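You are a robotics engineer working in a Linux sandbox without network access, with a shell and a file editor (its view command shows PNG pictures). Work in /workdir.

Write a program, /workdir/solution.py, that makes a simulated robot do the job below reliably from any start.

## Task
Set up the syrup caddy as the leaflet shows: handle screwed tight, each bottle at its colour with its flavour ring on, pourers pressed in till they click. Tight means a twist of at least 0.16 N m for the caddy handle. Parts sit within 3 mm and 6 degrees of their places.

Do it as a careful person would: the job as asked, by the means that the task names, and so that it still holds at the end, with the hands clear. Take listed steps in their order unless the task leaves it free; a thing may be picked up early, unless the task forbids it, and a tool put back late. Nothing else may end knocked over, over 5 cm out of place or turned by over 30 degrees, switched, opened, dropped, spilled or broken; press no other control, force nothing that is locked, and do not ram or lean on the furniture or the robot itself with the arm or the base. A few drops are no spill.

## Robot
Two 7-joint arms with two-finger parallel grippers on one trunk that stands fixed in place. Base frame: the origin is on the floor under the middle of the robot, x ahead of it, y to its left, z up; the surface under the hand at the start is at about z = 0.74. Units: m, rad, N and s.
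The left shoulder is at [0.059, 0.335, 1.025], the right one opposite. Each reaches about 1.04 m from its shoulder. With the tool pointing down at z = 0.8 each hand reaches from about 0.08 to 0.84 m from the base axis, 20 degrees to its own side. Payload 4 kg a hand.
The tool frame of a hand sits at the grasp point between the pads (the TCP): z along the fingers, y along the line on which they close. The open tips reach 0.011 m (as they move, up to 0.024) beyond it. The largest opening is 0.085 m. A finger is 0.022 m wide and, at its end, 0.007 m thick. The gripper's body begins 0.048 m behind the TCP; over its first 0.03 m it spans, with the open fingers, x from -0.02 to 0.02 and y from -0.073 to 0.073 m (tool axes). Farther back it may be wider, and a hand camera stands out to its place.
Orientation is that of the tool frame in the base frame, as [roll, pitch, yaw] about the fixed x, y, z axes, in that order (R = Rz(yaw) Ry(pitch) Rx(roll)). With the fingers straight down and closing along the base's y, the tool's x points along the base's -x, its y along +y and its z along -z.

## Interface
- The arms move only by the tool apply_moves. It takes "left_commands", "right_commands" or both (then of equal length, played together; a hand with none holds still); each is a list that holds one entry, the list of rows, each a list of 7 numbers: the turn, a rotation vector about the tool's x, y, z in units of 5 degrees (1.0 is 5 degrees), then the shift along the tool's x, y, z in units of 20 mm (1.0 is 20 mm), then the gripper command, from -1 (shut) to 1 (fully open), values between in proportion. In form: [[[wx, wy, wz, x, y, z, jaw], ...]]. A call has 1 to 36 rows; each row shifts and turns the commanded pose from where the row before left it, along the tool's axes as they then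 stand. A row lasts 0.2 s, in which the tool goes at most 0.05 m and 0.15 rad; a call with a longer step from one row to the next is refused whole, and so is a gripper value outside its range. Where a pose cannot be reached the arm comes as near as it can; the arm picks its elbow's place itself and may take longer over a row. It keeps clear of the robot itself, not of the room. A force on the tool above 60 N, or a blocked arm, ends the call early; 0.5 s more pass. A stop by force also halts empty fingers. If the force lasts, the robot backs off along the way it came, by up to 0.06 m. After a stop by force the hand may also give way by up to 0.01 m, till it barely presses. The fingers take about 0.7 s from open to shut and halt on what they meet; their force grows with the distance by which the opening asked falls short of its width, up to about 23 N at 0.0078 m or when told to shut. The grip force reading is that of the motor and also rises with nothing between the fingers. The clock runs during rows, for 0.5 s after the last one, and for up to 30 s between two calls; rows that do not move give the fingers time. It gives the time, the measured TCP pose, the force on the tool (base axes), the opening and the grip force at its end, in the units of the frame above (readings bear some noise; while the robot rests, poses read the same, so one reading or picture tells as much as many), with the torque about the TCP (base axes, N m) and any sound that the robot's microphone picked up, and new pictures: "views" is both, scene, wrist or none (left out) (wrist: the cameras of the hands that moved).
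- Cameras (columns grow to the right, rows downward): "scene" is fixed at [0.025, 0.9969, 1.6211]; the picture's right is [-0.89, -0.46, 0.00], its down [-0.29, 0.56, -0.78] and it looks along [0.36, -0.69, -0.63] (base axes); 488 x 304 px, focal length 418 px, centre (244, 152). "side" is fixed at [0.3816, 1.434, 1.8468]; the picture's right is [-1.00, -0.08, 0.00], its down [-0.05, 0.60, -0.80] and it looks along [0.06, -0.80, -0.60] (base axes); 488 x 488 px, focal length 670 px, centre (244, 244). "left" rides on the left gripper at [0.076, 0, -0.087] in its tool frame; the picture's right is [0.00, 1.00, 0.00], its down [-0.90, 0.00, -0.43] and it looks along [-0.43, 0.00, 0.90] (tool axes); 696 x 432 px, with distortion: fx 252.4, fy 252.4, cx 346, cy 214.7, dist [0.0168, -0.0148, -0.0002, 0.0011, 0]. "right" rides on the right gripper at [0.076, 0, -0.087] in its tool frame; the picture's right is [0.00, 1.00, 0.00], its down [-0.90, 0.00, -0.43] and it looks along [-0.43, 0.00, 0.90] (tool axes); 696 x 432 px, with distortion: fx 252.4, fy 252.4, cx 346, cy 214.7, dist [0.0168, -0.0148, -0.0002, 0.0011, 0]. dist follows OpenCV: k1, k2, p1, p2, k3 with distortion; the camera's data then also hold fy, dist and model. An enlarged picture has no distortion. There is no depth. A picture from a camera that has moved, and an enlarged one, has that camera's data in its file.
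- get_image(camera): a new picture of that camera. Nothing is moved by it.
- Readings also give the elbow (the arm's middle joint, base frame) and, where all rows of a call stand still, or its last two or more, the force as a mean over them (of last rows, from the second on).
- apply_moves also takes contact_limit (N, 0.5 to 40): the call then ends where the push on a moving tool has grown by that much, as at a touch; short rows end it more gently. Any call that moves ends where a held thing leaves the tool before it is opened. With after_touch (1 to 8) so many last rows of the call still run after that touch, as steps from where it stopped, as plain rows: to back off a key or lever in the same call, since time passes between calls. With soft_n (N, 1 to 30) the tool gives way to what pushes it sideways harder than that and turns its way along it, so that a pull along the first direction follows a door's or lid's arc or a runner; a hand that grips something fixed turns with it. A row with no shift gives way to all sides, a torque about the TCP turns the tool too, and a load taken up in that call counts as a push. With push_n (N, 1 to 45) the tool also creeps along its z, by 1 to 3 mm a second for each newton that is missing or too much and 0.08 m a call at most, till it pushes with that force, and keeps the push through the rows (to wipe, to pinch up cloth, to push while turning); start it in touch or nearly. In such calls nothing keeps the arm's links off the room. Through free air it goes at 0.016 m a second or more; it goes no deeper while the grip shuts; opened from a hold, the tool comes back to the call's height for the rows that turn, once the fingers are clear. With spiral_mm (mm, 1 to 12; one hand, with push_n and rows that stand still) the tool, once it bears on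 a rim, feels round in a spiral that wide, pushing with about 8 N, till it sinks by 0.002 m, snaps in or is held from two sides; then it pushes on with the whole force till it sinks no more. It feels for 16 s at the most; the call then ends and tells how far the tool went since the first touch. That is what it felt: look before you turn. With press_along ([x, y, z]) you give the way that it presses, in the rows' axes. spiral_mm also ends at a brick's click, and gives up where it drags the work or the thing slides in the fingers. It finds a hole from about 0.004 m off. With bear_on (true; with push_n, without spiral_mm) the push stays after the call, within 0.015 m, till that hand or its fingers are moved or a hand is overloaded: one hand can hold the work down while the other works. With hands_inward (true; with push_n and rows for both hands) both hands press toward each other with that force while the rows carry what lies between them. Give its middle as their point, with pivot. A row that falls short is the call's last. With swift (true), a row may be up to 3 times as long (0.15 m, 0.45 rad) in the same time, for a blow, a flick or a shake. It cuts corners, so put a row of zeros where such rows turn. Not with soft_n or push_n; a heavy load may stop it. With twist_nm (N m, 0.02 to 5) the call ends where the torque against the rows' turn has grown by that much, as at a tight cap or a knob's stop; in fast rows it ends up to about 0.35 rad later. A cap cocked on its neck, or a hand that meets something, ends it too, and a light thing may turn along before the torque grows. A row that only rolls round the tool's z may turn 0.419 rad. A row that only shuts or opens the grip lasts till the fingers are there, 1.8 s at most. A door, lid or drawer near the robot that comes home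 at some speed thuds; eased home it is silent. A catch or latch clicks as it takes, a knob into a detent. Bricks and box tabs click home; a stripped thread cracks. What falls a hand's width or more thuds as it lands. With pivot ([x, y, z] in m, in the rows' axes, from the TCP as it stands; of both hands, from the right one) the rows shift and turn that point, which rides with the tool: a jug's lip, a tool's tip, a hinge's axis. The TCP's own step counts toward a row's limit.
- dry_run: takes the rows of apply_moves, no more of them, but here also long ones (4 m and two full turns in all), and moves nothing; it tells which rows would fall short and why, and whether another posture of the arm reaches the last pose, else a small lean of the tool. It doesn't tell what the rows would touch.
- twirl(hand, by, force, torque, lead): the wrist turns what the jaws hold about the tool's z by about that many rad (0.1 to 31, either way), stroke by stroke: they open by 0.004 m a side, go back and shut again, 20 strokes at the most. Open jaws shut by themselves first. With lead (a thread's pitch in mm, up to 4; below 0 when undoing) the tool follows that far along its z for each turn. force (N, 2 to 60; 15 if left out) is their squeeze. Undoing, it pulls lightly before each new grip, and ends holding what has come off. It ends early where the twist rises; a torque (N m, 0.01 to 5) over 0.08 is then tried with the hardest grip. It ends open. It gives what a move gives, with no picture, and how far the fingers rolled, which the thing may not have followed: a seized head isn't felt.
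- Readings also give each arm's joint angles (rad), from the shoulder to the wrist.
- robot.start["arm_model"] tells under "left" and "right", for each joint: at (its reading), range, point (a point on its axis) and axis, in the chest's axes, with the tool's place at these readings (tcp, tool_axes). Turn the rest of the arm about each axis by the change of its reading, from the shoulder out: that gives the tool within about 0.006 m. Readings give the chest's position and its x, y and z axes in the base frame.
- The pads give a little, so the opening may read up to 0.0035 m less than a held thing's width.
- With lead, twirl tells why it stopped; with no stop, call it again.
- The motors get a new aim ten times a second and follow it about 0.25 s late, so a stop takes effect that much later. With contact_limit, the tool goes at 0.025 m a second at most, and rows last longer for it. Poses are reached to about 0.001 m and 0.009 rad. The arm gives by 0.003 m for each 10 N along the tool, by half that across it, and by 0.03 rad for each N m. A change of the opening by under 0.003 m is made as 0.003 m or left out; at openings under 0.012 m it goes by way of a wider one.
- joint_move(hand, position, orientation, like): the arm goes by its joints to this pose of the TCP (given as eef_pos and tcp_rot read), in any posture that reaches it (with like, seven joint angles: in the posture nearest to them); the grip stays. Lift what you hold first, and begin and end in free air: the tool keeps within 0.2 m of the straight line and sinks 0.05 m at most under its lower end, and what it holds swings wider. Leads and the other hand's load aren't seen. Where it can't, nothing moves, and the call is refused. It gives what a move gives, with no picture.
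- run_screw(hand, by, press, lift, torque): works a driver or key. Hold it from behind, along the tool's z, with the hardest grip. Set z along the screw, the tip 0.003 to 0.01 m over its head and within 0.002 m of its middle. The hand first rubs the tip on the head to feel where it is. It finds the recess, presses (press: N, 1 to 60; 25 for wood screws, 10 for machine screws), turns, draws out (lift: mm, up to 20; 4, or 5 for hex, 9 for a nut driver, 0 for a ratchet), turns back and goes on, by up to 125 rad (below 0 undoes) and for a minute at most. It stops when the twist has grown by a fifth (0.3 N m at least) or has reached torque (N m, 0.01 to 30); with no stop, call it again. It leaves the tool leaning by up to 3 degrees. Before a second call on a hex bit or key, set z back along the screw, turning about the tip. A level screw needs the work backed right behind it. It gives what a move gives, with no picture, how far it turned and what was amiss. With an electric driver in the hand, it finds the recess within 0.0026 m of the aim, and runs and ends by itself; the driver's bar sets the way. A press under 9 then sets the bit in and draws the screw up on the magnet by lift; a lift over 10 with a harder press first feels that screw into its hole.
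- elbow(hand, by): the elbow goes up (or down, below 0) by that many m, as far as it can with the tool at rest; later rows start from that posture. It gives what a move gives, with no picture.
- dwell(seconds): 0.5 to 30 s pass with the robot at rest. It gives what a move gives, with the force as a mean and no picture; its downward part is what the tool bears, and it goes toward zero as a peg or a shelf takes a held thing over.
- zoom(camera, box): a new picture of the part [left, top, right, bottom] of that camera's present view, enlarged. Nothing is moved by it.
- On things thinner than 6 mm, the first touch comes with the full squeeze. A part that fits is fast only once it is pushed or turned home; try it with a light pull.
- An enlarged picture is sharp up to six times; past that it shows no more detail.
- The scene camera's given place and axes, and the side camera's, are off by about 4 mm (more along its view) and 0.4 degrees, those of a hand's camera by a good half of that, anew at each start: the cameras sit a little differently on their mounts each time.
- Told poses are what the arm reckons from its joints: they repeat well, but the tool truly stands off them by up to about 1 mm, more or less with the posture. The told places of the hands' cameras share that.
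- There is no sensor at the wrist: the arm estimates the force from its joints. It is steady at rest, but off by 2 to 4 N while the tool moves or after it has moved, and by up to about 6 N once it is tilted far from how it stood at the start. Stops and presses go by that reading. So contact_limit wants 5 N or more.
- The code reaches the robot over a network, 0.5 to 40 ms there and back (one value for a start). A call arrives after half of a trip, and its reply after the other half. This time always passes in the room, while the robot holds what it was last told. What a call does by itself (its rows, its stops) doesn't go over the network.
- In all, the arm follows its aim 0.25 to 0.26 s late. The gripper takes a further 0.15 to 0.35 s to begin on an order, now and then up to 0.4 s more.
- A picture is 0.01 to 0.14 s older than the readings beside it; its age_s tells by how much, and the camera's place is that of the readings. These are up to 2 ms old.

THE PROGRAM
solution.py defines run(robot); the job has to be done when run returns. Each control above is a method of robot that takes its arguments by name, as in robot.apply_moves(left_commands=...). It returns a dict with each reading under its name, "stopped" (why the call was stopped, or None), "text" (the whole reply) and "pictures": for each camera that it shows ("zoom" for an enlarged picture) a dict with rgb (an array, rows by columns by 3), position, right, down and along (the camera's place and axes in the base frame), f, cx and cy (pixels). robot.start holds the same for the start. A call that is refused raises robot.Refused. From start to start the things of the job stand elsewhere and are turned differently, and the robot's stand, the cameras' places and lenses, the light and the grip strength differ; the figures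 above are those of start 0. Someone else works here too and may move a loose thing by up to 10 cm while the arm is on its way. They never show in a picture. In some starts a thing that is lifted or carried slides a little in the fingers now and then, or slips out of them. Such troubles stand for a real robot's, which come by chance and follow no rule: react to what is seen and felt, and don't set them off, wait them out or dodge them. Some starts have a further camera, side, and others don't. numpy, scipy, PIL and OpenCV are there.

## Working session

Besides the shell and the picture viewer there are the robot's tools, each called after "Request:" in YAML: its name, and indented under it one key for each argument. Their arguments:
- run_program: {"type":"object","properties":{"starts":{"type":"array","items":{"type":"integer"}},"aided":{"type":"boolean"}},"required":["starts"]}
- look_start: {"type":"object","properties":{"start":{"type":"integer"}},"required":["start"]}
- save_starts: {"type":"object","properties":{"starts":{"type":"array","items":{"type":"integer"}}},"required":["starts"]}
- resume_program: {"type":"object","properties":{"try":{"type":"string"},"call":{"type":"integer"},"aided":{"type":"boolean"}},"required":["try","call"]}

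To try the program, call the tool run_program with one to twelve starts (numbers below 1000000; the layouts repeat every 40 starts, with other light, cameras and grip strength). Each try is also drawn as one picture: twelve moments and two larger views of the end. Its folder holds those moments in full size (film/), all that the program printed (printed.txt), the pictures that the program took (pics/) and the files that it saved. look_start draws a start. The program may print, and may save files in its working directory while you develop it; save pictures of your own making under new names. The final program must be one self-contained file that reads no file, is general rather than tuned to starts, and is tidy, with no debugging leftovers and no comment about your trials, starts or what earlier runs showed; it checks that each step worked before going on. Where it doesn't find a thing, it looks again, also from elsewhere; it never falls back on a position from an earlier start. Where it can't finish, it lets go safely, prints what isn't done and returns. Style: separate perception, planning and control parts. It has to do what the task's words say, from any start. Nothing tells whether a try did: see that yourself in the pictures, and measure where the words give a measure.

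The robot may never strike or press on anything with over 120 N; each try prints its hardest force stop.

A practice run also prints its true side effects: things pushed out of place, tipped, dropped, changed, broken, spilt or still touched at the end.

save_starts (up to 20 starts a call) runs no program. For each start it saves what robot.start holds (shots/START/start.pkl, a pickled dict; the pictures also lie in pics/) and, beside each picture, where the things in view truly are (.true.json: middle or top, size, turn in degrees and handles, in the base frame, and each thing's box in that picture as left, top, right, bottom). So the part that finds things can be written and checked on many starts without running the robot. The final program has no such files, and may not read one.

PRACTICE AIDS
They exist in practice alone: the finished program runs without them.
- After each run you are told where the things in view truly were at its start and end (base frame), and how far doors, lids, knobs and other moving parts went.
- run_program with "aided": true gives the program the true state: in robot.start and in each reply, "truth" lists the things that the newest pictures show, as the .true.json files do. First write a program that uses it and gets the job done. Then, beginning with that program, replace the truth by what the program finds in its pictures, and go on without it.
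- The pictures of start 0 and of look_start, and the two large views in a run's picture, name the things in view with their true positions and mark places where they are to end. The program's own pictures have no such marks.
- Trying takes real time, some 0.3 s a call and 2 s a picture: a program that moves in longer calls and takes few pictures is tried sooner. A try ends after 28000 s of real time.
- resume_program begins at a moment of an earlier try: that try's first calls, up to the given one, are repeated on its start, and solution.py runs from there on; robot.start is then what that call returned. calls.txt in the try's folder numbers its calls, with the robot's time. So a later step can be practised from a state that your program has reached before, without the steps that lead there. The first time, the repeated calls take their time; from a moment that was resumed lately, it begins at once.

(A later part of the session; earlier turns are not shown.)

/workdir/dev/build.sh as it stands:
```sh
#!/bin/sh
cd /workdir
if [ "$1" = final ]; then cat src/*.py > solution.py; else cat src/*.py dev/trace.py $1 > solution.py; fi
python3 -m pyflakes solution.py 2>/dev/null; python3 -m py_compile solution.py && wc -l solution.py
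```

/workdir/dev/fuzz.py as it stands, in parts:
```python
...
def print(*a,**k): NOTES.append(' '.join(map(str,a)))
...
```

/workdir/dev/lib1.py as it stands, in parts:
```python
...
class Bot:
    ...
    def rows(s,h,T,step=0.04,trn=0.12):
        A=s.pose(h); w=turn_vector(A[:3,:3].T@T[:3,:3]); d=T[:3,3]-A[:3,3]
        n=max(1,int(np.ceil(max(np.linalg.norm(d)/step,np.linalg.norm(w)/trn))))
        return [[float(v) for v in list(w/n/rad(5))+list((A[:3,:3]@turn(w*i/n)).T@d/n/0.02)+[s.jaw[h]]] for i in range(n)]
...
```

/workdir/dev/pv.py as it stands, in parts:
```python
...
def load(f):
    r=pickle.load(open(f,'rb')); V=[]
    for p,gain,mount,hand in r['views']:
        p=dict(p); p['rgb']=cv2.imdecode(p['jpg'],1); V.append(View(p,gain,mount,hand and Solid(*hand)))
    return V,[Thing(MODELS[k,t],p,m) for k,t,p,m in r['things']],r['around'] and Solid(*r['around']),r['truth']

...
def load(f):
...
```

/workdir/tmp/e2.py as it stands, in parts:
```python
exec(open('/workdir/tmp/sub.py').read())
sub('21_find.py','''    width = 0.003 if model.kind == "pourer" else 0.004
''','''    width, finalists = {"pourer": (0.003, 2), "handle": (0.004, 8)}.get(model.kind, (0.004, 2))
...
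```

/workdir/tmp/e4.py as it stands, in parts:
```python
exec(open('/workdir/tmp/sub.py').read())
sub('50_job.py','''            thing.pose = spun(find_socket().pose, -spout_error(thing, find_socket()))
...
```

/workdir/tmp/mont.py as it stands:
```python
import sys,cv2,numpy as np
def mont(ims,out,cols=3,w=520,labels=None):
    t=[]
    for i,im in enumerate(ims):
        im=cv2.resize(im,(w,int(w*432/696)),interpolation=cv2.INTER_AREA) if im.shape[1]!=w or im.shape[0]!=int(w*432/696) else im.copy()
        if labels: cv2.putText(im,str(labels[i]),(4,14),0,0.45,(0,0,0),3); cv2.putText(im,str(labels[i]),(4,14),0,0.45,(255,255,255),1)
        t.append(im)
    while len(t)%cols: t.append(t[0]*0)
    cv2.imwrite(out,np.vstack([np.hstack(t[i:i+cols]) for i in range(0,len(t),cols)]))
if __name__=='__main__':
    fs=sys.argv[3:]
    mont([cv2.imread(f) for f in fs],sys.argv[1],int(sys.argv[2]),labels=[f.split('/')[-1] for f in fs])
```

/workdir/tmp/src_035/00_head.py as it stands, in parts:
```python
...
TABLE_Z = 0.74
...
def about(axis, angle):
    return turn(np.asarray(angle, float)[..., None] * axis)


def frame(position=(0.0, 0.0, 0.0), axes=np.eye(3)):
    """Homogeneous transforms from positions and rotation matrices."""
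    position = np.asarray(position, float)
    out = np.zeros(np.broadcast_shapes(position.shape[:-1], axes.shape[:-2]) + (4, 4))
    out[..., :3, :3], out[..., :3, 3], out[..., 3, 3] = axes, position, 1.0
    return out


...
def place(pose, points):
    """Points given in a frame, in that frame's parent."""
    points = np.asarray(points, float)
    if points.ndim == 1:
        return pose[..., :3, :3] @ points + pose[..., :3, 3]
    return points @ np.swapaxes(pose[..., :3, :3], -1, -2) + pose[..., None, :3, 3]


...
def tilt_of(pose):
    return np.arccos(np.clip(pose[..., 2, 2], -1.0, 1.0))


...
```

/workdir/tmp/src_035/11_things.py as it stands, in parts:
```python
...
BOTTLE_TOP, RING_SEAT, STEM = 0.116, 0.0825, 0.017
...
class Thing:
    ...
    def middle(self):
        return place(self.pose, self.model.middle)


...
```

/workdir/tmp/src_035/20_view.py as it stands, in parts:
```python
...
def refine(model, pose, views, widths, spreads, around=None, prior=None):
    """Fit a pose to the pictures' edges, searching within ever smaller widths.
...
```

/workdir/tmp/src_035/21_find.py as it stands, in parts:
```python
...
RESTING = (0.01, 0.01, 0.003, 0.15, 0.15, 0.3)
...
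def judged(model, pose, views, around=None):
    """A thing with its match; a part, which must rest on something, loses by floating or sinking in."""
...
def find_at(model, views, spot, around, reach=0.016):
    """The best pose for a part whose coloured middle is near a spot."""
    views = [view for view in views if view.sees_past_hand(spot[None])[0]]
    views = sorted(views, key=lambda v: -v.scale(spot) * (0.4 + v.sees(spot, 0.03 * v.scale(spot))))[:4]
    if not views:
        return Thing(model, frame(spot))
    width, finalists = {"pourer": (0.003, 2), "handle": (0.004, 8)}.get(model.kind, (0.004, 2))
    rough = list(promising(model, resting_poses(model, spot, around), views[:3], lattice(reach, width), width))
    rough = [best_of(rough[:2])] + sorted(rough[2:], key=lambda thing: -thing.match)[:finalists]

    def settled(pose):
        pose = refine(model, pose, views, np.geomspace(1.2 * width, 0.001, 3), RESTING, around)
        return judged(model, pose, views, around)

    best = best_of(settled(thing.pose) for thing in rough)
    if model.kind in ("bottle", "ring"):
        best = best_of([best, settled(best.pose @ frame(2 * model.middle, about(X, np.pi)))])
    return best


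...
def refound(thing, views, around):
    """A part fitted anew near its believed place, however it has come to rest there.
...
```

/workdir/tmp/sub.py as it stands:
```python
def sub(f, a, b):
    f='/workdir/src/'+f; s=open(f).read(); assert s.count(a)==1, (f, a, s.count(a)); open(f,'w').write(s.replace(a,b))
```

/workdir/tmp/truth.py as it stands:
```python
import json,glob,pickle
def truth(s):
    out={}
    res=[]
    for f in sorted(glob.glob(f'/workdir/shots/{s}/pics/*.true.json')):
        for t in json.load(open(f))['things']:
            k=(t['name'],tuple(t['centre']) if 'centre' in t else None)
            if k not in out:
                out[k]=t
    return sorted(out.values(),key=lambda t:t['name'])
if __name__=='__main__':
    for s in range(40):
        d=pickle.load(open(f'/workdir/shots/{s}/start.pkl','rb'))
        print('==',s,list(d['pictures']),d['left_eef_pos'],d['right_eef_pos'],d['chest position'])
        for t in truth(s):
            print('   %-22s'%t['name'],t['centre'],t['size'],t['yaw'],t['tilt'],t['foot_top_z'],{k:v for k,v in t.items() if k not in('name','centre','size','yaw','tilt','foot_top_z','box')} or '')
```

```bash
cd /workdir; export OMP_NUM_THREADS=1 OPENBLAS_NUM_THREADS=1
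cat > tmp/t79.py <<'EOF'
exec(open('/workdir/dev/pv.py').read())
import collections
res=collections.defaultdict(list); rows=[]
for g in sorted(glob.glob('/workdir/runs/0[23]*_start*/fits/*_refound.pkl')):
    if g.split('/')[3][:3]<'027': continue
    r=pickle.load(open(g,'rb'))
    k,tone,pose,m=r['things'][1]
    if k!='ring' or m<0.6 or abs(pose[2,2])<0.85 or not r['truth']: continue
    tt=[t for t in r['truth'] if t['name']==tone+' flavour ring']
    if not tt or np.linalg.norm(place(pose,0.0075*Z)-tt[0]['centre'])>0.008 or 40<tt[0]['tilt']<140: continue
    V,T,A,tr=load(g); th=T[1]; down=tt[0]['tilt']>90
    ms=[]
    for flip in (0,1):
        p=th.pose@frame(2*th.model.middle,about(X,np.pi)) if flip!=((th.pose[2,2]<0)!=down) else th.pose
        p=refine(th.model,p,V,np.geomspace(0.0048,0.001,3),RESTING,A); ms.append(judged(th.model,p,V,A).match)
    key=(tone,'neck' if th.middle[2]>0.83 else 'low','down' if down else 'up')
    res[key].append(ms[0]-ms[1]); rows.append((g,key,ms))
pickle.dump(rows,open('/workdir/tmp/flips.pkl','wb'))
for k in sorted(res): print(k,len(res[k]),np.sort(res[k])[:6].round(3),np.median(res[k]).round(3))
EOF
time python3 tmp/t79.py
```

```text
('cherry', 'low', 'down') 8 [0.126 0.133 0.157 0.187 0.22  0.233] 0.204
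('cherry', 'low', 'up') 78 [0.067 0.069 0.083 0.087 0.101 0.102] 0.221
('cherry', 'neck', 'up') 8 [0.023 0.035 0.064 0.086 0.095 0.105] 0.09
('grape', 'low', 'down') 4 [0.17  0.252 0.255 0.313] 0.253
('grape', 'low', 'up') 80 [0.066 0.086 0.095 0.101 0.118 0.127] 0.228
('grape', 'neck', 'up') 30 [0.02  0.02  0.021 0.023 0.024 0.025] 0.057
('lemon', 'low', 'down') 13 [0.002 0.06  0.072 0.083 0.086 0.119] 0.124
('lemon', 'low', 'up') 80 [0.077 0.142 0.145 0.155 0.157 0.164] 0.206
('lemon', 'neck', 'up') 1 [0.035] 0.035
('mint', 'low', 'down') 5 [0.171 0.185 0.218 0.261 0.267] 0.218
('mint', 'low', 'up') 74 [0.001 0.096 0.111 0.116 0.119 0.121] 0.202
('mint', 'neck', 'up') 2 [0.059 0.062] 0.06
real	0m42.783s
user	0m40.278s
sys	0m2.960s
```

```bash
cd /workdir; export OMP_NUM_THREADS=1 OPENBLAS_NUM_THREADS=1
cat > tmp/e5.py <<'EOF'
exec(open('/workdir/tmp/sub.py').read())
sub('21_find.py','''    """The best pose for a part whose coloured middle is near a spot."""
''','''    """The best pose for a part whose coloured middle is near a spot.

    A bottle or ring is also tried the other way up, but not a ring up on a neck, which hides the difference.
    """
''')
sub('21_find.py','''    if model.kind in ("bottle", "ring"):
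        best = best_of''','''    if model.kind in ("bottle", "ring") and best.middle[2] < TABLE_Z + RING_SEAT:
        best = best_of''')
EOF
python3 tmp/e5.py
cat > tmp/t80.py <<'EOF'
exec(open('/workdir/dev/pv.py').read())
for f in ('035_start209/fits/340','027_start36/fits/293','032_start57/fits/357'):
    V,T,A,tr=load(f'/workdir/runs/{f}_refound.pkl'); r=refound(T[0],V,A)
    print(f,'prior t%.0f'%np.degrees(tilt_of(T[0].pose)),T[0].middle,'old t%.0f'%np.degrees(tilt_of(T[1].pose)),T[1].match,'new t%.0f'%np.degrees(tilt_of(r.pose)),r.match,r.middle)
EOF
python3 tmp/t80.py; grep -h "followed ring" runs/035_start*/log.txt | awk '$0 ~ /0\.8[45][0-9]*\]/' | sed -E 's/.*ring\/(\w+) m(\S+).*/\1 \2/' | sort | awk '{a[$1]=a[$1]" "$2} END{for(k in a) print k,a[k]}'
```

```text
035_start209/fits/340 prior t0 [0.5384 0.1451 0.8518] old t179 0.9346602094716434 new t1 0.9157723211190606 [0.5379 0.1455 0.8506]
027_start36/fits/293 prior t0 [0.6383 0.1454 0.8512] old t179 0.9039844529784837 new t3 0.874515729147361 [0.637  0.1463 0.8479]
032_start57/fits/357 prior t0 [0.4981 0.0722 0.7475] old t179 0.7576219530720927 new t1 0.8983721830338545 [0.4983 0.0728 0.7666]
min  0.69 0.69 0.70 0.70 0.72 0.73 0.74 0.75 0.75 0.76 0.76 0.77 0.77 0.78 0.78 0.81 0.82 0.85 0.87 0.88 0.88 0.89 0.89 0.91 0.91
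lem  0.65 0.68 0.70 0.70 0.73 0.75 0.75 0.75 0.77 0.77 0.77 0.78 0.78 0.79 0.80 0.80 0.81 0.82 0.83 0.85 0.91 0.92 0.92
gra  0.26 0.34 0.41 0.49 0.50 0.50 0.51 0.57 0.67 0.75 0.75 0.77 0.77 0.78 0.78 0.78 0.78 0.79 0.79 0.79 0.79 0.82 0.83 0.86 0.88 0.88
che  0.76 0.78 0.80 0.80 0.80 0.81 0.81 0.81 0.81 0.82 0.82 0.82 0.82 0.83 0.83 0.84 0.84 0.84 0.84 0.84 0.86 0.87 0.88 0.88 0.88 0.89 0.89 0.90 0.90 0.90 0.90 0.90 0.91 0.91 0.92
```

```bash
cd /workdir; awk 'length>120' src/*.py; dev/build.sh; cp -r src tmp/src_036
```

```text
2511 solution.py
```

Request:
run_program:
  starts: [212,213,214,215,216,217,218,219,220,221,222,223]
  aided: true

```text
start 212: the program ran to its end; ended at 1300 s after 569 calls; force stops 0; side effects: none; picture: runs/036_start212/film.png
truly, at the start (base frame, m): grape syrup bottle middle [0.726, 0.308, 0.809], turned -150.0 degrees; grape flavour ring middle [0.566, -0.194, 0.758], turned -96.0 degrees; mint syrup bottle middle [0.541, 0.482, 0.762], turned 3.0 degrees; mint flavour ring middle [0.615, -0.27, 0.758], turned 86.0 degrees; lemon syrup bottle middle [0.69, 0.389, 0.809], turned -84.0 degrees; lemon flavour ring middle [0.622, -0.146, 0.758], turned -96.0 degrees; cherry syrup bottle middle [0.625, 0.259, 0.809], turned -13.0 degrees; cherry flavour ring middle [0.56, -0.248, 0.758], turned -96.0 degrees; caddy handle middle [0.639, 0.318, 0.831], turned -84.0 degrees; pourer middle [0.745, -0.085, 0.776], turned 60.0 degrees; pourer middle [0.814, -0.206, 0.75], turned -100.0 degrees; pourer middle [0.686, -0.262, 0.788], turned -96.0 degrees; pourer middle [0.803, -0.318, 0.776], turned -162.0 degrees; pourer board middle [0.635, -0.229, 0.754], turned -96.0 degrees; bottle board middle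 [0.639, 0.318, 0.752], turned -84.0 degrees; syrup caddy middle [0.63, 0.05, 0.762], turned -90.0 degrees
truly, at the end (base frame, m): grape syrup bottle middle [0.637, 0.146, 0.818], turned -174.0 degrees; grape flavour ring middle [0.638, 0.146, 0.85], turned -91.0 degrees; mint syrup bottle middle [0.638, 0.091, 0.818], turned 53.0 degrees; mint flavour ring middle [0.638, 0.091, 0.85], turned 75.0 degrees; lemon syrup bottle middle [0.637, 0.011, 0.818], turned 107.0 degrees; lemon flavour ring middle [0.637, 0.011, 0.85], turned 64.0 degrees; cherry syrup bottle middle [0.638, -0.046, 0.818], turned -35.0 degrees; cherry flavour ring middle [0.638, -0.046, 0.85], turned -148.0 degrees; caddy handle middle [0.638, 0.05, 0.84], turned -89.0 degrees; pourer middle [0.637, 0.011, 0.895], turned -89.0 degrees; pourer middle [0.638, -0.046, 0.895], turned -91.0 degrees; pourer middle [0.638, 0.091, 0.895], turned -89.0 degrees; pourer middle [0.637, 0.146, 0.895], turned -90.0 degrees; bottle board middle [0.639, 0.318, 0.752], turned -84.0 degrees; pourer board middle [0.635, -0.229, 0.754], turned -96.0 degrees; cocktail napkin middle [0.455, 0.698, 0.755], its own corners [[0.432, 0.72, 0.744], [0.421, 0.82, 0.741], [0.444, 0.636, 0.773], [0.537, 0.652, 0.74]], 32% lying open
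Setback: the arm did not arrive: stopped (left hand): the held thing left the tool; the commanded pose is now the measured one
The caddy is set up.

start 213: the program ran to its end; ended at 1132 s after 464 calls; force stops 0; side effects: none; picture: runs/036_start213/film.png
truly, at the start (base frame, m): grape syrup bottle middle [0.642, 0.33, 0.809], turned 13.0 degrees; grape flavour ring middle [0.46, -0.145, 0.758], turned 48.0 degrees; mint syrup bottle middle [0.463, 0.5, 0.798], turned -90.0 degrees; mint flavour ring middle [0.578, -0.337, 0.747], turned -156.0 degrees; lemon syrup bottle middle [0.633, 0.434, 0.809], turned -90.0 degrees; lemon flavour ring middle [0.537, -0.083, 0.758], turned -94.0 degrees; cherry syrup bottle middle [0.505, 0.272, 0.809], turned -160.0 degrees; cherry flavour ring middle [0.49, -0.252, 0.758], turned 119.0 degrees; caddy handle middle [0.575, 0.368, 0.831], turned -90.0 degrees; pourer middle [0.66, -0.012, 0.751], turned -58.0 degrees; pourer middle [0.67, -0.136, 0.776], turned 163.0 degrees; pourer middle [0.713, -0.237, 0.776], turned -109.0 degrees; pourer middle [0.672, -0.337, 0.776], turned -60.0 degrees; syrup caddy middle [0.53, 0.1, 0.762], turned -90.0 degrees; bottle board middle [0.575, 0.368, 0.752], turned -90.0 degrees; pourer board middle [0.553, -0.165, 0.754], turned -94.0 degrees
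truly, at the end (base frame, m): grape syrup bottle middle [0.538, 0.196, 0.818], turned -19.0 degrees; grape flavour ring middle [0.538, 0.196, 0.85], turned 116.0 degrees; mint syrup bottle middle [0.537, 0.14, 0.818], turned -129.0 degrees; mint flavour ring middle [0.537, 0.14, 0.85], turned 60.0 degrees; lemon syrup bottle middle [0.537, 0.06, 0.818], turned -147.0 degrees; lemon flavour ring middle [0.537, 0.06, 0.85], turned -95.0 degrees; cherry syrup bottle middle [0.537, 0.005, 0.818], turned 27.0 degrees; cherry flavour ring middle [0.537, 0.004, 0.85], turned -8.0 degrees; caddy handle middle [0.537, 0.101, 0.84], turned -120.0 degrees; pourer middle [0.537, 0.005, 0.895], turned -91.0 degrees; pourer middle [0.537, 0.14, 0.895], turned -89.0 degrees; pourer middle [0.538, 0.196, 0.895], turned -90.0 degrees; pourer middle [0.537, 0.06, 0.895], turned -90.0 degrees; bottle board middle [0.575, 0.368, 0.752], turned -90.0 degrees; pourer board middle [0.553, -0.165, 0.754], turned -94.0 degrees; syrup caddy middle [0.53, 0.101, 0.762], turned -90.0 degrees
The caddy is set up.

start 214: the program ran to its end; ended at 1200 s after 558 calls; force stops 0; side effects: none; picture: runs/036_start214/film.png
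truly, at the start (base frame, m): grape syrup bottle middle [0.677, 0.124, 0.798], turned -92.0 degrees; grape flavour ring middle [0.41, -0.246, 0.747], turned -124.0 degrees; mint syrup bottle middle [0.431, 0.284, 0.798], turned -14.0 degrees; mint flavour ring middle [0.577, -0.4, 0.756], turned 70.0 degrees; lemon syrup bottle middle [0.633, 0.334, 0.809], turned -90.0 degrees; lemon flavour ring middle [0.552, -0.195, 0.758], turned -34.0 degrees; cherry syrup bottle middle [0.559, 0.172, 0.809], turned 166.0 degrees; cherry flavour ring middle [0.453, -0.362, 0.747], turned -130.0 degrees; caddy handle middle [0.575, 0.268, 0.831], turned -90.0 degrees; pourer middle [0.621, -0.193, 0.787], turned 151.0 degrees; pourer middle [0.64, -0.266, 0.788], turned -94.0 degrees; pourer middle [0.637, -0.32, 0.788], turned -94.0 degrees; pourer middle [0.66, -0.397, 0.787], turned 154.0 degrees; syrup caddy middle [0.53, 0.0, 0.762], turned -90.0 degrees; pourer board middle [0.584, -0.289, 0.754], turned -94.0 degrees; bottle board middle [0.575, 0.268, 0.752], turned -90.0 degrees
truly, at the end (base frame, m): grape syrup bottle middle [0.535, 0.102, 0.818], turned -125.0 degrees; grape flavour ring middle [0.535, 0.102, 0.85], turned -170.0 degrees; mint syrup bottle middle [0.535, 0.046, 0.818], turned -12.0 degrees; mint flavour ring middle [0.535, 0.046, 0.85], turned 101.0 degrees; lemon syrup bottle middle [0.536, -0.034, 0.818], turned -99.0 degrees; lemon flavour ring middle [0.536, -0.034, 0.85], turned -8.0 degrees; cherry syrup bottle middle [0.536, -0.09, 0.818], turned 119.0 degrees; cherry flavour ring middle [0.536, -0.09, 0.85], turned -89.0 degrees; caddy handle middle [0.536, 0.006, 0.84], turned -120.0 degrees; pourer middle [0.535, 0.046, 0.895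], turned -89.0 degrees; pourer middle [0.535, 0.102, 0.895], turned -88.0 degrees; pourer middle [0.536, -0.034, 0.895], turned -91.0 degrees; pourer middle [0.536, -0.09, 0.895], turned -89.0 degrees; bottle board middle [0.575, 0.268, 0.752], turned -90.0 degrees; pourer board middle [0.584, -0.289, 0.754], turned -94.0 degrees; cocktail napkin middle [0.355, 0.648, 0.755], its own corners [[0.332, 0.67, 0.744], [0.321, 0.77, 0.741], [0.344, 0.586, 0.773], [0.437, 0.602, 0.74]], 32% lying open
The caddy is set up.

start 215: the program ran to its end; ended at 1207 s after 527 calls; force stops 0; side effects: none; picture: runs/036_start215/film.png
truly, at the start (base frame, m): grape syrup bottle middle [0.628, 0.334, 0.809], turned 167.0 degrees; grape flavour ring middle [0.44, -0.133, 0.747], turned -2.0 degrees; mint syrup bottle middle [0.53, 0.447, 0.809], turned 72.0 degrees; mint flavour ring middle [0.527, -0.287, 0.754], turned 164.0 degrees; lemon syrup bottle middle [0.626, 0.425, 0.809], turned -101.0 degrees; lemon flavour ring middle [0.553, -0.087, 0.758], turned -90.0 degrees; cherry syrup bottle middle [0.442, 0.299, 0.809], turned 48.0 degrees; cherry flavour ring middle [0.503, -0.195, 0.758], turned -90.0 degrees; caddy handle middle [0.556, 0.371, 0.831], turned -101.0 degrees; pourer middle [0.607, -0.094, 0.787], turned -123.0 degrees; pourer middle [0.733, -0.145, 0.755], turned -86.0 degrees; pourer middle [0.664, -0.212, 0.787], turned 149.0 degrees; pourer middle [0.602, -0.305, 0.776], turned -2.0 degrees; pourer board middle [0.575, -0.168, 0.754], turned -90.0 degrees; syrup caddy middle [0.53, 0.1, 0.762], turned -90.0 degrees; bottle board middle [0.556, 0.371, 0.752], turned -101.0 degrees
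truly, at the end (base frame, m): grape syrup bottle middle [0.538, 0.196, 0.818], turned 162.0 degrees; grape flavour ring middle [0.538, 0.196, 0.85], turned 76.0 degrees; mint syrup bottle middle [0.537, 0.14, 0.818], turned 177.0 degrees; mint flavour ring middle [0.537, 0.14, 0.85], turned 177.0 degrees; lemon syrup bottle middle [0.538, 0.06, 0.818], turned -128.0 degrees; lemon flavour ring middle [0.538, 0.06, 0.85], turned -83.0 degrees; cherry syrup bottle middle [0.538, 0.005, 0.818], turned -51.0 degrees; cherry flavour ring middle [0.538, 0.004, 0.85], turned -140.0 degrees; caddy handle middle [0.537, 0.1, 0.84], turned -153.0 degrees; pourer middle [0.538, 0.06, 0.895], turned -90.0 degrees; pourer middle [0.538, 0.005, 0.895], turned -90.0 degrees; pourer middle [0.538, 0.196, 0.895], turned -91.0 degrees; pourer middle [0.537, 0.14, 0.895], turned -89.0 degrees; bottle board middle [0.556, 0.371, 0.752], turned -101.0 degrees; pourer board middle [0.575, -0.168, 0.754], turned -90.0 degrees; syrup caddy middle [0.53, 0.1, 0.762], turned -90.0 degrees
Setback: the lemon ring is no longer where it was
The caddy is set up.

start 216: the program ran to its end; ended at 1981 s after 826 calls; force stops 0; side effects: none; picture: runs/036_start216/film.png
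truly, at the start (base frame, m): grape syrup bottle middle [0.683, 0.294, 0.809], turned 99.0 degrees; grape flavour ring middle [0.552, -0.153, 0.758], turned -110.0 degrees; mint syrup bottle middle [0.47, 0.515, 0.762], turned -138.0 degrees; mint flavour ring middle [0.562, -0.271, 0.758], turned -110.0 degrees; lemon syrup bottle middle [0.687, 0.432, 0.809], turned -84.0 degrees; lemon flavour ring middle [0.618, -0.119, 0.758], turned -110.0 degrees; cherry syrup bottle middle [0.481, 0.339, 0.798], turned -118.0 degrees; cherry flavour ring middle [0.517, -0.212, 0.758], turned 98.0 degrees; caddy handle middle [0.636, 0.36, 0.831], turned -84.0 degrees; pourer middle [0.699, -0.106, 0.776], turned -5.0 degrees; pourer middle [0.783, -0.237, 0.75], turned -126.0 degrees; pourer middle [0.782, -0.173, 0.776], turned -108.0 degrees; pourer middle [0.598, -0.322, 0.776], turned -42.0 degrees; syrup caddy middle [0.58, 0.1, 0.762], turned -90.0 degrees; bottle board middle [0.636, 0.36, 0.752], turned -84.0 degrees; pourer board middle [0.61, -0.203, 0.754], turned -110.0 degrees
truly, at the end (base frame, m): grape syrup bottle middle [0.588, 0.197, 0.818], turned 82.0 degrees; grape flavour ring middle [0.587, 0.196, 0.85], turned -75.0 degrees; mint syrup bottle middle [0.588, 0.14, 0.818], turned 173.0 degrees; mint flavour ring middle [0.588, 0.14, 0.85], turned -157.0 degrees; lemon syrup bottle middle [0.588, 0.061, 0.818], turned 119.0 degrees; lemon flavour ring middle [0.587, 0.061, 0.85], turned 176.0 degrees; cherry syrup bottle middle [0.587, 0.005, 0.818], turned 169.0 degrees; cherry flavour ring middle [0.587, 0.004, 0.85], turned 77.0 degrees; caddy handle middle [0.587, 0.1, 0.84], turned -103.0 degrees; pourer middle [0.588, 0.061, 0.895],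 turned -89.0 degrees; pourer middle [0.588, 0.197, 0.895], turned -90.0 degrees; pourer middle [0.587, 0.005, 0.895], turned -88.0 degrees; pourer middle [0.588, 0.14, 0.895], turned -89.0 degrees; bottle board middle [0.636, 0.36, 0.752], turned -84.0 degrees; pourer board middle [0.61, -0.203, 0.754], turned -110.0 degrees
Setback: the pourer 4 was not found
Setback: joint_move was refused: it found no way there; nothing moved
The caddy is set up.

start 217: the program ran to its end; ended at 1029 s after 441 calls; force stops 0; side effects: none; picture: runs/036_start217/film.png
truly, at the start (base frame, m): grape syrup bottle middle [0.619, 0.252, 0.809], turned -57.0 degrees; grape flavour ring middle [0.48, -0.236, 0.758], turned -86.0 degrees; mint syrup bottle middle [0.515, 0.392, 0.809], turned -86.0 degrees; mint flavour ring middle [0.538, -0.34, 0.758], turned -86.0 degrees; lemon syrup bottle middle [0.609, 0.365, 0.809], turned -95.0 degrees; lemon flavour ring middle [0.526, -0.178, 0.758], turned -86.0 degrees; cherry syrup bottle middle [0.482, 0.235, 0.809], turned 91.0 degrees; cherry flavour ring middle [0.484, -0.29, 0.758], turned -86.0 degrees; caddy handle middle [0.545, 0.305, 0.831], turned -95.0 degrees; pourer middle [0.654, -0.131, 0.776], turned 7.0 degrees; pourer middle [0.669, -0.234, 0.776], turned 140.0 degrees; pourer middle [0.732, -0.323, 0.776], turned 72.0 degrees; pourer middle [0.608, -0.419, 0.776], turned -59.0 degrees; pourer board middle [0.554, -0.258, 0.754], turned -86.0 degrees; syrup caddy middle [0.53, 0.0, 0.762], turned -90.0 degrees; bottle board middle [0.545, 0.305, 0.752], turned -95.0 degrees
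truly, at the end (base frame, m): grape syrup bottle middle [0.537, 0.096, 0.818], turned -63.0 degrees; grape flavour ring middle [0.537, 0.096, 0.85], turned -111.0 degrees; mint syrup bottle middle [0.537, 0.04, 0.818], turned -132.0 degrees; mint flavour ring middle [0.537, 0.04, 0.85], turned -73.0 degrees; lemon syrup bottle middle [0.537, -0.04, 0.818], turned -103.0 degrees; lemon flavour ring middle [0.537, -0.04, 0.85], turned -45.0 degrees; cherry syrup bottle middle [0.537, -0.096, 0.818], turned 29.0 degrees; cherry flavour ring middle [0.537, -0.096, 0.85], turned -64.0 degrees; caddy handle middle [0.538, 0.0, 0.84], turned -94.0 degrees; pourer middle [0.537, -0.04, 0.895], turned -90.0 degrees; pourer middle [0.537, 0.096, 0.895], turned -89.0 degrees; pourer middle [0.537, -0.096, 0.895], turned -90.0 degrees; pourer middle [0.537, 0.04, 0.895], turned -88.0 degrees; bottle board middle [0.545, 0.305, 0.752], turned -95.0 degrees; pourer board middle [0.554, -0.258, 0.754], turned -86.0 degrees; cocktail napkin middle [0.355, 0.648, 0.755], its own corners [[0.332, 0.67, 0.744], [0.321, 0.77, 0.741], [0.344, 0.586, 0.773], [0.437, 0.602, 0.74]], 32% lying open
The caddy is set up.

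start 218: the program ran to its end; ended at 1248 s after 516 calls; force stops 0; side effects: none; picture: runs/036_start218/film.png
truly, at the start (base frame, m): grape syrup bottle middle [0.668, 0.199, 0.798], turned 94.0 degrees; grape flavour ring middle [0.525, -0.163, 0.758], turned -102.0 degrees; mint syrup bottle middle [0.489, 0.428, 0.798], turned -37.0 degrees; mint flavour ring middle [0.546, -0.309, 0.756], turned -30.0 degrees; lemon syrup bottle middle [0.687, 0.453, 0.809], turned -83.0 degrees; lemon flavour ring middle [0.622, -0.106, 0.758], turned -106.0 degrees; cherry syrup bottle middle [0.463, 0.339, 0.762], turned 97.0 degrees; cherry flavour ring middle [0.482, -0.257, 0.758], turned 143.0 degrees; caddy handle middle [0.638, 0.381, 0.831], turned -83.0 degrees; pourer middle [0.685, -0.132, 0.787], turned -172.0 degrees; pourer middle [0.77, -0.155, 0.776], turned -34.0 degrees; pourer middle [0.746, -0.217, 0.776], turned -171.0 degrees; pourer middle [0.681, -0.413, 0.755], turned -64.0 degrees; syrup caddy middle [0.58, 0.1, 0.762], turned -90.0 degrees; pourer board middle [0.59, -0.203, 0.754], turned -102.0 degrees; bottle board middle [0.638, 0.381, 0.752], turned -83.0 degrees
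truly, at the end (base frame, m): grape syrup bottle middle [0.587, 0.197, 0.818], turned 111.0 degrees; grape flavour ring middle [0.587, 0.197, 0.85], turned -92.0 degrees; mint syrup bottle middle [0.588, 0.141, 0.818], turned -3.0 degrees; mint flavour ring middle [0.588, 0.141, 0.85], turned -50.0 degrees; lemon syrup bottle middle [0.587, 0.06, 0.818], turned -150.0 degrees; lemon flavour ring middle [0.586, 0.06, 0.85], turned -145.0 degrees; cherry syrup bottle middle [0.587, 0.004, 0.818], turned 132.0 degrees; cherry flavour ring middle [0.587, 0.004, 0.85], turned -161.0 degrees; caddy handle middle [0.587, 0.1, 0.84], turned -133.0 degrees; pourer middle [0.588, 0.141, 0.895], turned -90.0 degrees; pourer middle [0.587, 0.197, 0.895], turned -90.0 degrees; pourer middle [0.587, 0.06, 0.895], turned -89.0 degrees; pourer middle [0.587, 0.004, 0.895], turned -90.0 degrees; bottle board middle [0.638, 0.381, 0.752], turned -83.0 degrees; pourer board middle [0.59, -0.203, 0.754], turned -102.0 degrees
The caddy is set up.

start 219: the program ran to its end; ended at 1147 s after 479 calls; force stops 0; side effects: none; picture: runs/036_start219/film.png
truly, at the start (base frame, m): grape syrup bottle middle [0.684, 0.215, 0.798], turned -91.0 degrees; grape flavour ring middle [0.46, -0.131, 0.758], turned 155.0 degrees; mint syrup bottle middle [0.52, 0.422, 0.809], turned 164.0 degrees; mint flavour ring middle [0.55, -0.261, 0.758], turned -84.0 degrees; lemon syrup bottle middle [0.61, 0.427, 0.809], turned -90.0 degrees; lemon flavour ring middle [0.533, -0.1, 0.758], turned -84.0 degrees; cherry syrup bottle middle [0.535, 0.288, 0.809], turned -52.0 degrees; cherry flavour ring middle [0.44, -0.249, 0.747], turned -113.0 degrees; caddy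 handle middle [0.551, 0.361, 0.831], turned -90.0 degrees; pourer middle [0.61, -0.092, 0.788], turned -84.0 degrees; pourer middle [0.615, -0.145, 0.788], turned -84.0 degrees; pourer middle [0.621, -0.199, 0.788], turned -84.0 degrees; pourer middle [0.61, -0.266, 0.788], turned -34.0 degrees; pourer board middle [0.564, -0.178, 0.754], turned -84.0 degrees; syrup caddy middle [0.53, 0.1, 0.762], turned -90.0 degrees; bottle board middle [0.551, 0.361, 0.752], turned -90.0 degrees
truly, at the end (base frame, m): grape syrup bottle middle [0.537, 0.196, 0.818], turned -80.0 degrees; grape flavour ring middle [0.537, 0.197, 0.85], turned -167.0 degrees; mint syrup bottle middle [0.537, 0.14, 0.818], turned 105.0 degrees; mint flavour ring middle [0.537, 0.14, 0.85], turned -36.0 degrees; lemon syrup bottle middle [0.537, 0.06, 0.818], turned -156.0 degrees; lemon flavour ring middle [0.537, 0.06, 0.85], turned -87.0 degrees; cherry syrup bottle middle [0.537, 0.005, 0.818], turned -101.0 degrees; cherry flavour ring middle [0.537, 0.005, 0.85], turned -90.0 degrees; caddy handle middle [0.537, 0.1, 0.84], turned -136.0 degrees; pourer middle [0.537, 0.14, 0.895], turned -89.0 degrees; pourer middle [0.537, 0.196, 0.895], turned -89.0 degrees; pourer middle [0.537, 0.005, 0.895], turned -91.0 degrees; pourer middle [0.537, 0.06, 0.895], turned -91.0 degrees; bottle board middle [0.551, 0.361, 0.752], turned -90.0 degrees; pourer board middle [0.563, -0.178, 0.754], turned -84.0 degrees; syrup caddy middle [0.53, 0.1, 0.762], turned -90.0 degrees
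The caddy is set up.

start 220: the program ran to its end; ended at 1120 s after 468 calls; force stops 0; side effects: none; picture: runs/036_start220/film.png
truly, at the start (base frame, m): grape syrup bottle middle [0.751, 0.249, 0.809], turned -19.0 degrees; grape flavour ring middle [0.609, -0.274, 0.758], turned -102.0 degrees; mint syrup bottle middle [0.548, 0.368, 0.798], turned -72.0 degrees; mint flavour ring middle [0.597, -0.408, 0.756], turned -138.0 degrees; lemon syrup bottle middle [0.733, 0.334, 0.809], turned -96.0 degrees; lemon flavour ring middle [0.65, -0.211, 0.758], turned -137.0 degrees; cherry syrup bottle middle [0.492, 0.219, 0.762], turned 81.0 degrees; cherry flavour ring middle [0.555, -0.327, 0.758], turned 73.0 degrees; caddy handle middle [0.668, 0.275, 0.831], turned -96.0 degrees; pourer middle [0.742, -0.138, 0.776], turned -76.0 degrees; pourer middle [0.745, -0.307, 0.787], turned -176.0 degrees; pourer middle [0.824, -0.302, 0.776], turned 81.0 degrees; pourer middle [0.809, -0.366, 0.776], turned -18.0 degrees; pourer board middle [0.647, -0.307, 0.754], turned -106.0 degrees; syrup caddy middle [0.63, 0.0, 0.762], turned -90.0 degrees; bottle board middle [0.668, 0.275, 0.752], turned -96.0 degrees
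truly, at the end (base frame, m): grape syrup bottle middle [0.637, 0.096, 0.818], turned -26.0 degrees; grape flavour ring middle [0.637, 0.096, 0.85], turned -103.0 degrees; mint syrup bottle middle [0.637, 0.04, 0.818], turned -79.0 degrees; mint flavour ring middle [0.637, 0.04, 0.85], turned -91.0 degrees; lemon syrup bottle middle [0.637, -0.039, 0.818], turned -158.0 degrees; lemon flavour ring middle [0.637, -0.039, 0.85], turned -102.0 degrees; cherry syrup bottle middle [0.637, -0.095, 0.818], turned 12.0 degrees; cherry flavour ring middle [0.637, -0.095, 0.85], turned 56.0 degrees; caddy handle middle [0.637, 0.001, 0.84], turned -124.0 degrees; pourer middle [0.637, 0.04, 0.895], turned -91.0 degrees; pourer middle [0.637, -0.039, 0.895], turned -90.0 degrees; pourer middle [0.637, -0.095, 0.895], turned -91.0 degrees; pourer middle [0.637, 0.096, 0.895], turned -89.0 degrees; cocktail napkin middle [0.455, 0.648, 0.755], its own corners [[0.432, 0.67, 0.744], [0.421, 0.77, 0.741], [0.444, 0.586, 0.773], [0.537, 0.602, 0.74]], 32% lying open; pourer board middle [0.647, -0.307, 0.754], turned -106.0 degrees; bottle board middle [0.668, 0.275, 0.752], turned -96.0 degrees
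The caddy is set up.

start 221: the program ran to its end; ended at 1200 s after 512 calls; force stops 0; side effects: none; picture: runs/036_start221/film.png
truly, at the start (base frame, m): grape syrup bottle middle [0.611, 0.26, 0.809], turned 75.0 degrees; grape flavour ring middle [0.503, -0.191, 0.758], turned -90.0 degrees; mint syrup bottle middle [0.44, 0.374, 0.798], turned -43.0 degrees; mint flavour ring middle [0.574, -0.37, 0.747], turned 66.0 degrees; lemon syrup bottle middle [0.633, 0.384, 0.809], turned -90.0 degrees; lemon flavour ring middle [0.57, -0.119, 0.758], turned -34.0 degrees; cherry syrup bottle middle [0.416, 0.217, 0.798], turned 168.0 degrees; cherry flavour ring middle [0.481, -0.248, 0.758], turned -99.0 degrees; caddy handle middle [0.575, 0.318, 0.831], turned -90.0 degrees; pourer middle [0.666, -0.05, 0.755], turned 179.0 degrees; pourer middle [0.719, -0.208, 0.776], turned -136.0 degrees; pourer middle [0.638, -0.278, 0.787], turned 166.0 degrees; pourer middle [0.635, -0.357, 0.776], turned -15.0 degrees; pourer board middle [0.575, -0.218, 0.754], turned -90.0 degrees; syrup caddy middle [0.53, 0.05, 0.762], turned -90.0 degrees; bottle board middle [0.575, 0.318, 0.752], turned -90.0 degrees
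truly, at the end (base frame, m): grape syrup bottle middle [0.537, 0.146, 0.818], turned 56.0 degrees; grape flavour ring middle [0.537, 0.146, 0.85], turned -78.0 degrees; mint syrup bottle middle [0.537, 0.09, 0.818], turned -60.0 degrees; mint flavour ring middle [0.537, 0.09, 0.85], turned 92.0 degrees; lemon syrup bottle middle [0.538, 0.009, 0.818], turned -126.0 degrees; lemon flavour ring middle [0.538, 0.009, 0.85], turned 4.0 degrees; cherry syrup bottle middle [0.538, -0.047, 0.818], turned -94.0 degrees; cherry flavour ring middle [0.537, -0.047, 0.85], turned 18.0 degrees; caddy handle middle [0.538, 0.05, 0.84], turned -139.0 degrees; pourer middle [0.538, -0.047, 0.895], turned -91.0 degrees; pourer middle [0.537, 0.146, 0.895], turned -87.0 degrees; pourer middle [0.538, 0.009, 0.895], turned -88.0 degrees; pourer middle [0.537, 0.09, 0.895], turned -89.0 degrees; bottle board middle [0.575, 0.318, 0.752], turned -90.0 degrees; pourer board middle [0.575, -0.218, 0.754], turned -90.0 degrees; cocktail napkin middle [0.355, 0.698, 0.755], its own corners [[0.332, 0.72, 0.744], [0.321, 0.82, 0.741], [0.344, 0.636, 0.773], [0.437, 0.652, 0.74]], 32% lying open
The caddy is set up.

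start 222: the program ran to its end; ended at 1573 s after 599 calls; force stops 0; side effects: none; picture: runs/036_start222/film.png
truly, at the start (base frame, m): grape syrup bottle middle [0.729, 0.332, 0.809], turned 10.0 degrees; grape flavour ring middle [0.587, -0.052, 0.758], turned -16.0 degrees; mint syrup bottle middle [0.537, 0.503, 0.798], turned -179.0 degrees; mint flavour ring middle [0.637, -0.288, 0.747], turned -134.0 degrees; lemon syrup bottle middle [0.74, 0.5, 0.809], turned -84.0 degrees; lemon flavour ring middle [0.648, -0.038, 0.758], turned -96.0 degrees; cherry syrup bottle middle [0.54, 0.359, 0.798], turned 24.0 degrees; cherry flavour ring middle [0.587, -0.14, 0.758], turned -96.0 degrees; caddy handle middle [0.688, 0.429, 0.831], turned -84.0 degrees; pourer middle [0.705, -0.027, 0.787], turned -162.0 degrees; pourer middle [0.719, -0.1, 0.788], turned -96.0 degrees; pourer middle [0.791, -0.195, 0.752], turned -54.0 degrees; pourer middle [0.808, -0.2, 0.776], turned -179.0 degrees; syrup caddy middle [0.63, 0.15, 0.762], turned -90.0 degrees; pourer board middle [0.662, -0.121, 0.754], turned -96.0 degrees; bottle board middle [0.688, 0.429, 0.752], turned -84.0 degrees
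truly, at the end (base frame, m): grape syrup bottle middle [0.637, 0.246, 0.818], turned -2.0 degrees; grape flavour ring middle [0.637, 0.246, 0.85], turned 31.0 degrees; mint syrup bottle middle [0.636, 0.19, 0.818], turned -71.0 degrees; mint flavour ring middle [0.636, 0.19, 0.85], turned -147.0 degrees; lemon syrup bottle middle [0.637, 0.11, 0.818], turned -135.0 degrees; lemon flavour ring middle [0.637, 0.11, 0.85], turned -58.0 degrees; cherry syrup bottle middle [0.637, 0.055, 0.818], turned -37.0 degrees; cherry flavour ring middle [0.637, 0.055, 0.85], turned -97.0 degrees; caddy handle middle [0.637, 0.15, 0.84], turned -107.0 degrees; pourer middle [0.636, 0.19, 0.895], turned -91.0 degrees; pourer middle [0.637, 0.11, 0.895], turned -90.0 degrees; pourer middle [0.637, 0.055, 0.895], turned -90.0 degrees; pourer middle [0.637, 0.246, 0.895], turned -90.0 degrees; bottle board middle [0.688, 0.429, 0.752], turned -84.0 degrees
Setback: the pourer 4 was not found
The caddy is set up.

start 223: the program ran to its end; ended at 1133 s after 495 calls; force stops 0; side effects: none; picture: runs/036_start223/film.png
truly, at the start (base frame, m): grape syrup bottle middle [0.64, 0.269, 0.809], turned 19.0 degrees; grape flavour ring middle [0.426, -0.124, 0.747], turned 121.0 degrees; mint syrup bottle middle [0.524, 0.553, 0.762], turned -3.0 degrees; mint flavour ring middle [0.536, -0.327, 0.747], turned 115.0 degrees; lemon syrup bottle middle [0.639, 0.439, 0.809], turned -93.0 degrees; lemon flavour ring middle [0.566, -0.08, 0.758], turned -93.0 degrees; cherry syrup bottle middle [0.39, 0.31, 0.762], turned 86.0 degrees; cherry flavour ring middle [0.51, -0.185, 0.758], turned -93.0 degrees; caddy handle middle [0.578, 0.376, 0.831],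 turned -93.0 degrees; pourer middle [0.624, -0.073, 0.787], turned 111.0 degrees; pourer middle [0.64, -0.138, 0.788], turned -93.0 degrees; pourer middle [0.675, -0.188, 0.787], turned -87.0 degrees; pourer middle [0.623, -0.279, 0.776], turned 50.0 degrees; syrup caddy middle [0.53, 0.1, 0.762], turned -90.0 degrees; bottle board middle [0.578, 0.376, 0.752], turned -93.0 degrees; pourer board middle [0.583, -0.162, 0.754], turned -93.0 degrees
truly, at the end (base frame, m): grape syrup bottle middle [0.537, 0.196, 0.818], turned 17.0 degrees; grape flavour ring middle [0.537, 0.196, 0.85], turned 163.0 degrees; mint syrup bottle middle [0.537, 0.141, 0.818], turned 143.0 degrees; mint flavour ring middle [0.537, 0.141, 0.85], turned 155.0 degrees; lemon syrup bottle middle [0.537, 0.06, 0.818], turned -127.0 degrees; lemon flavour ring middle [0.537, 0.06, 0.85], turned -37.0 degrees; cherry syrup bottle middle [0.537, 0.004, 0.818], turned 98.0 degrees; cherry flavour ring middle [0.537, 0.004, 0.85], turned -105.0 degrees; caddy handle middle [0.537, 0.1, 0.84], turned -91.0 degrees; pourer middle [0.537, 0.06, 0.895], turned -89.0 degrees; pourer middle [0.537, 0.196, 0.895], turned -88.0 degrees; pourer middle [0.537, 0.004, 0.895], turned -91.0 degrees; pourer middle [0.537, 0.141, 0.895], turned -91.0 degrees; bottle board middle [0.578, 0.376, 0.752], turned -93.0 degrees; pourer board middle [0.585, -0.162, 0.754], turned -93.0 degrees; syrup caddy middle [0.53, 0.1, 0.762], turned -90.0 degrees
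The caddy is set up.
```

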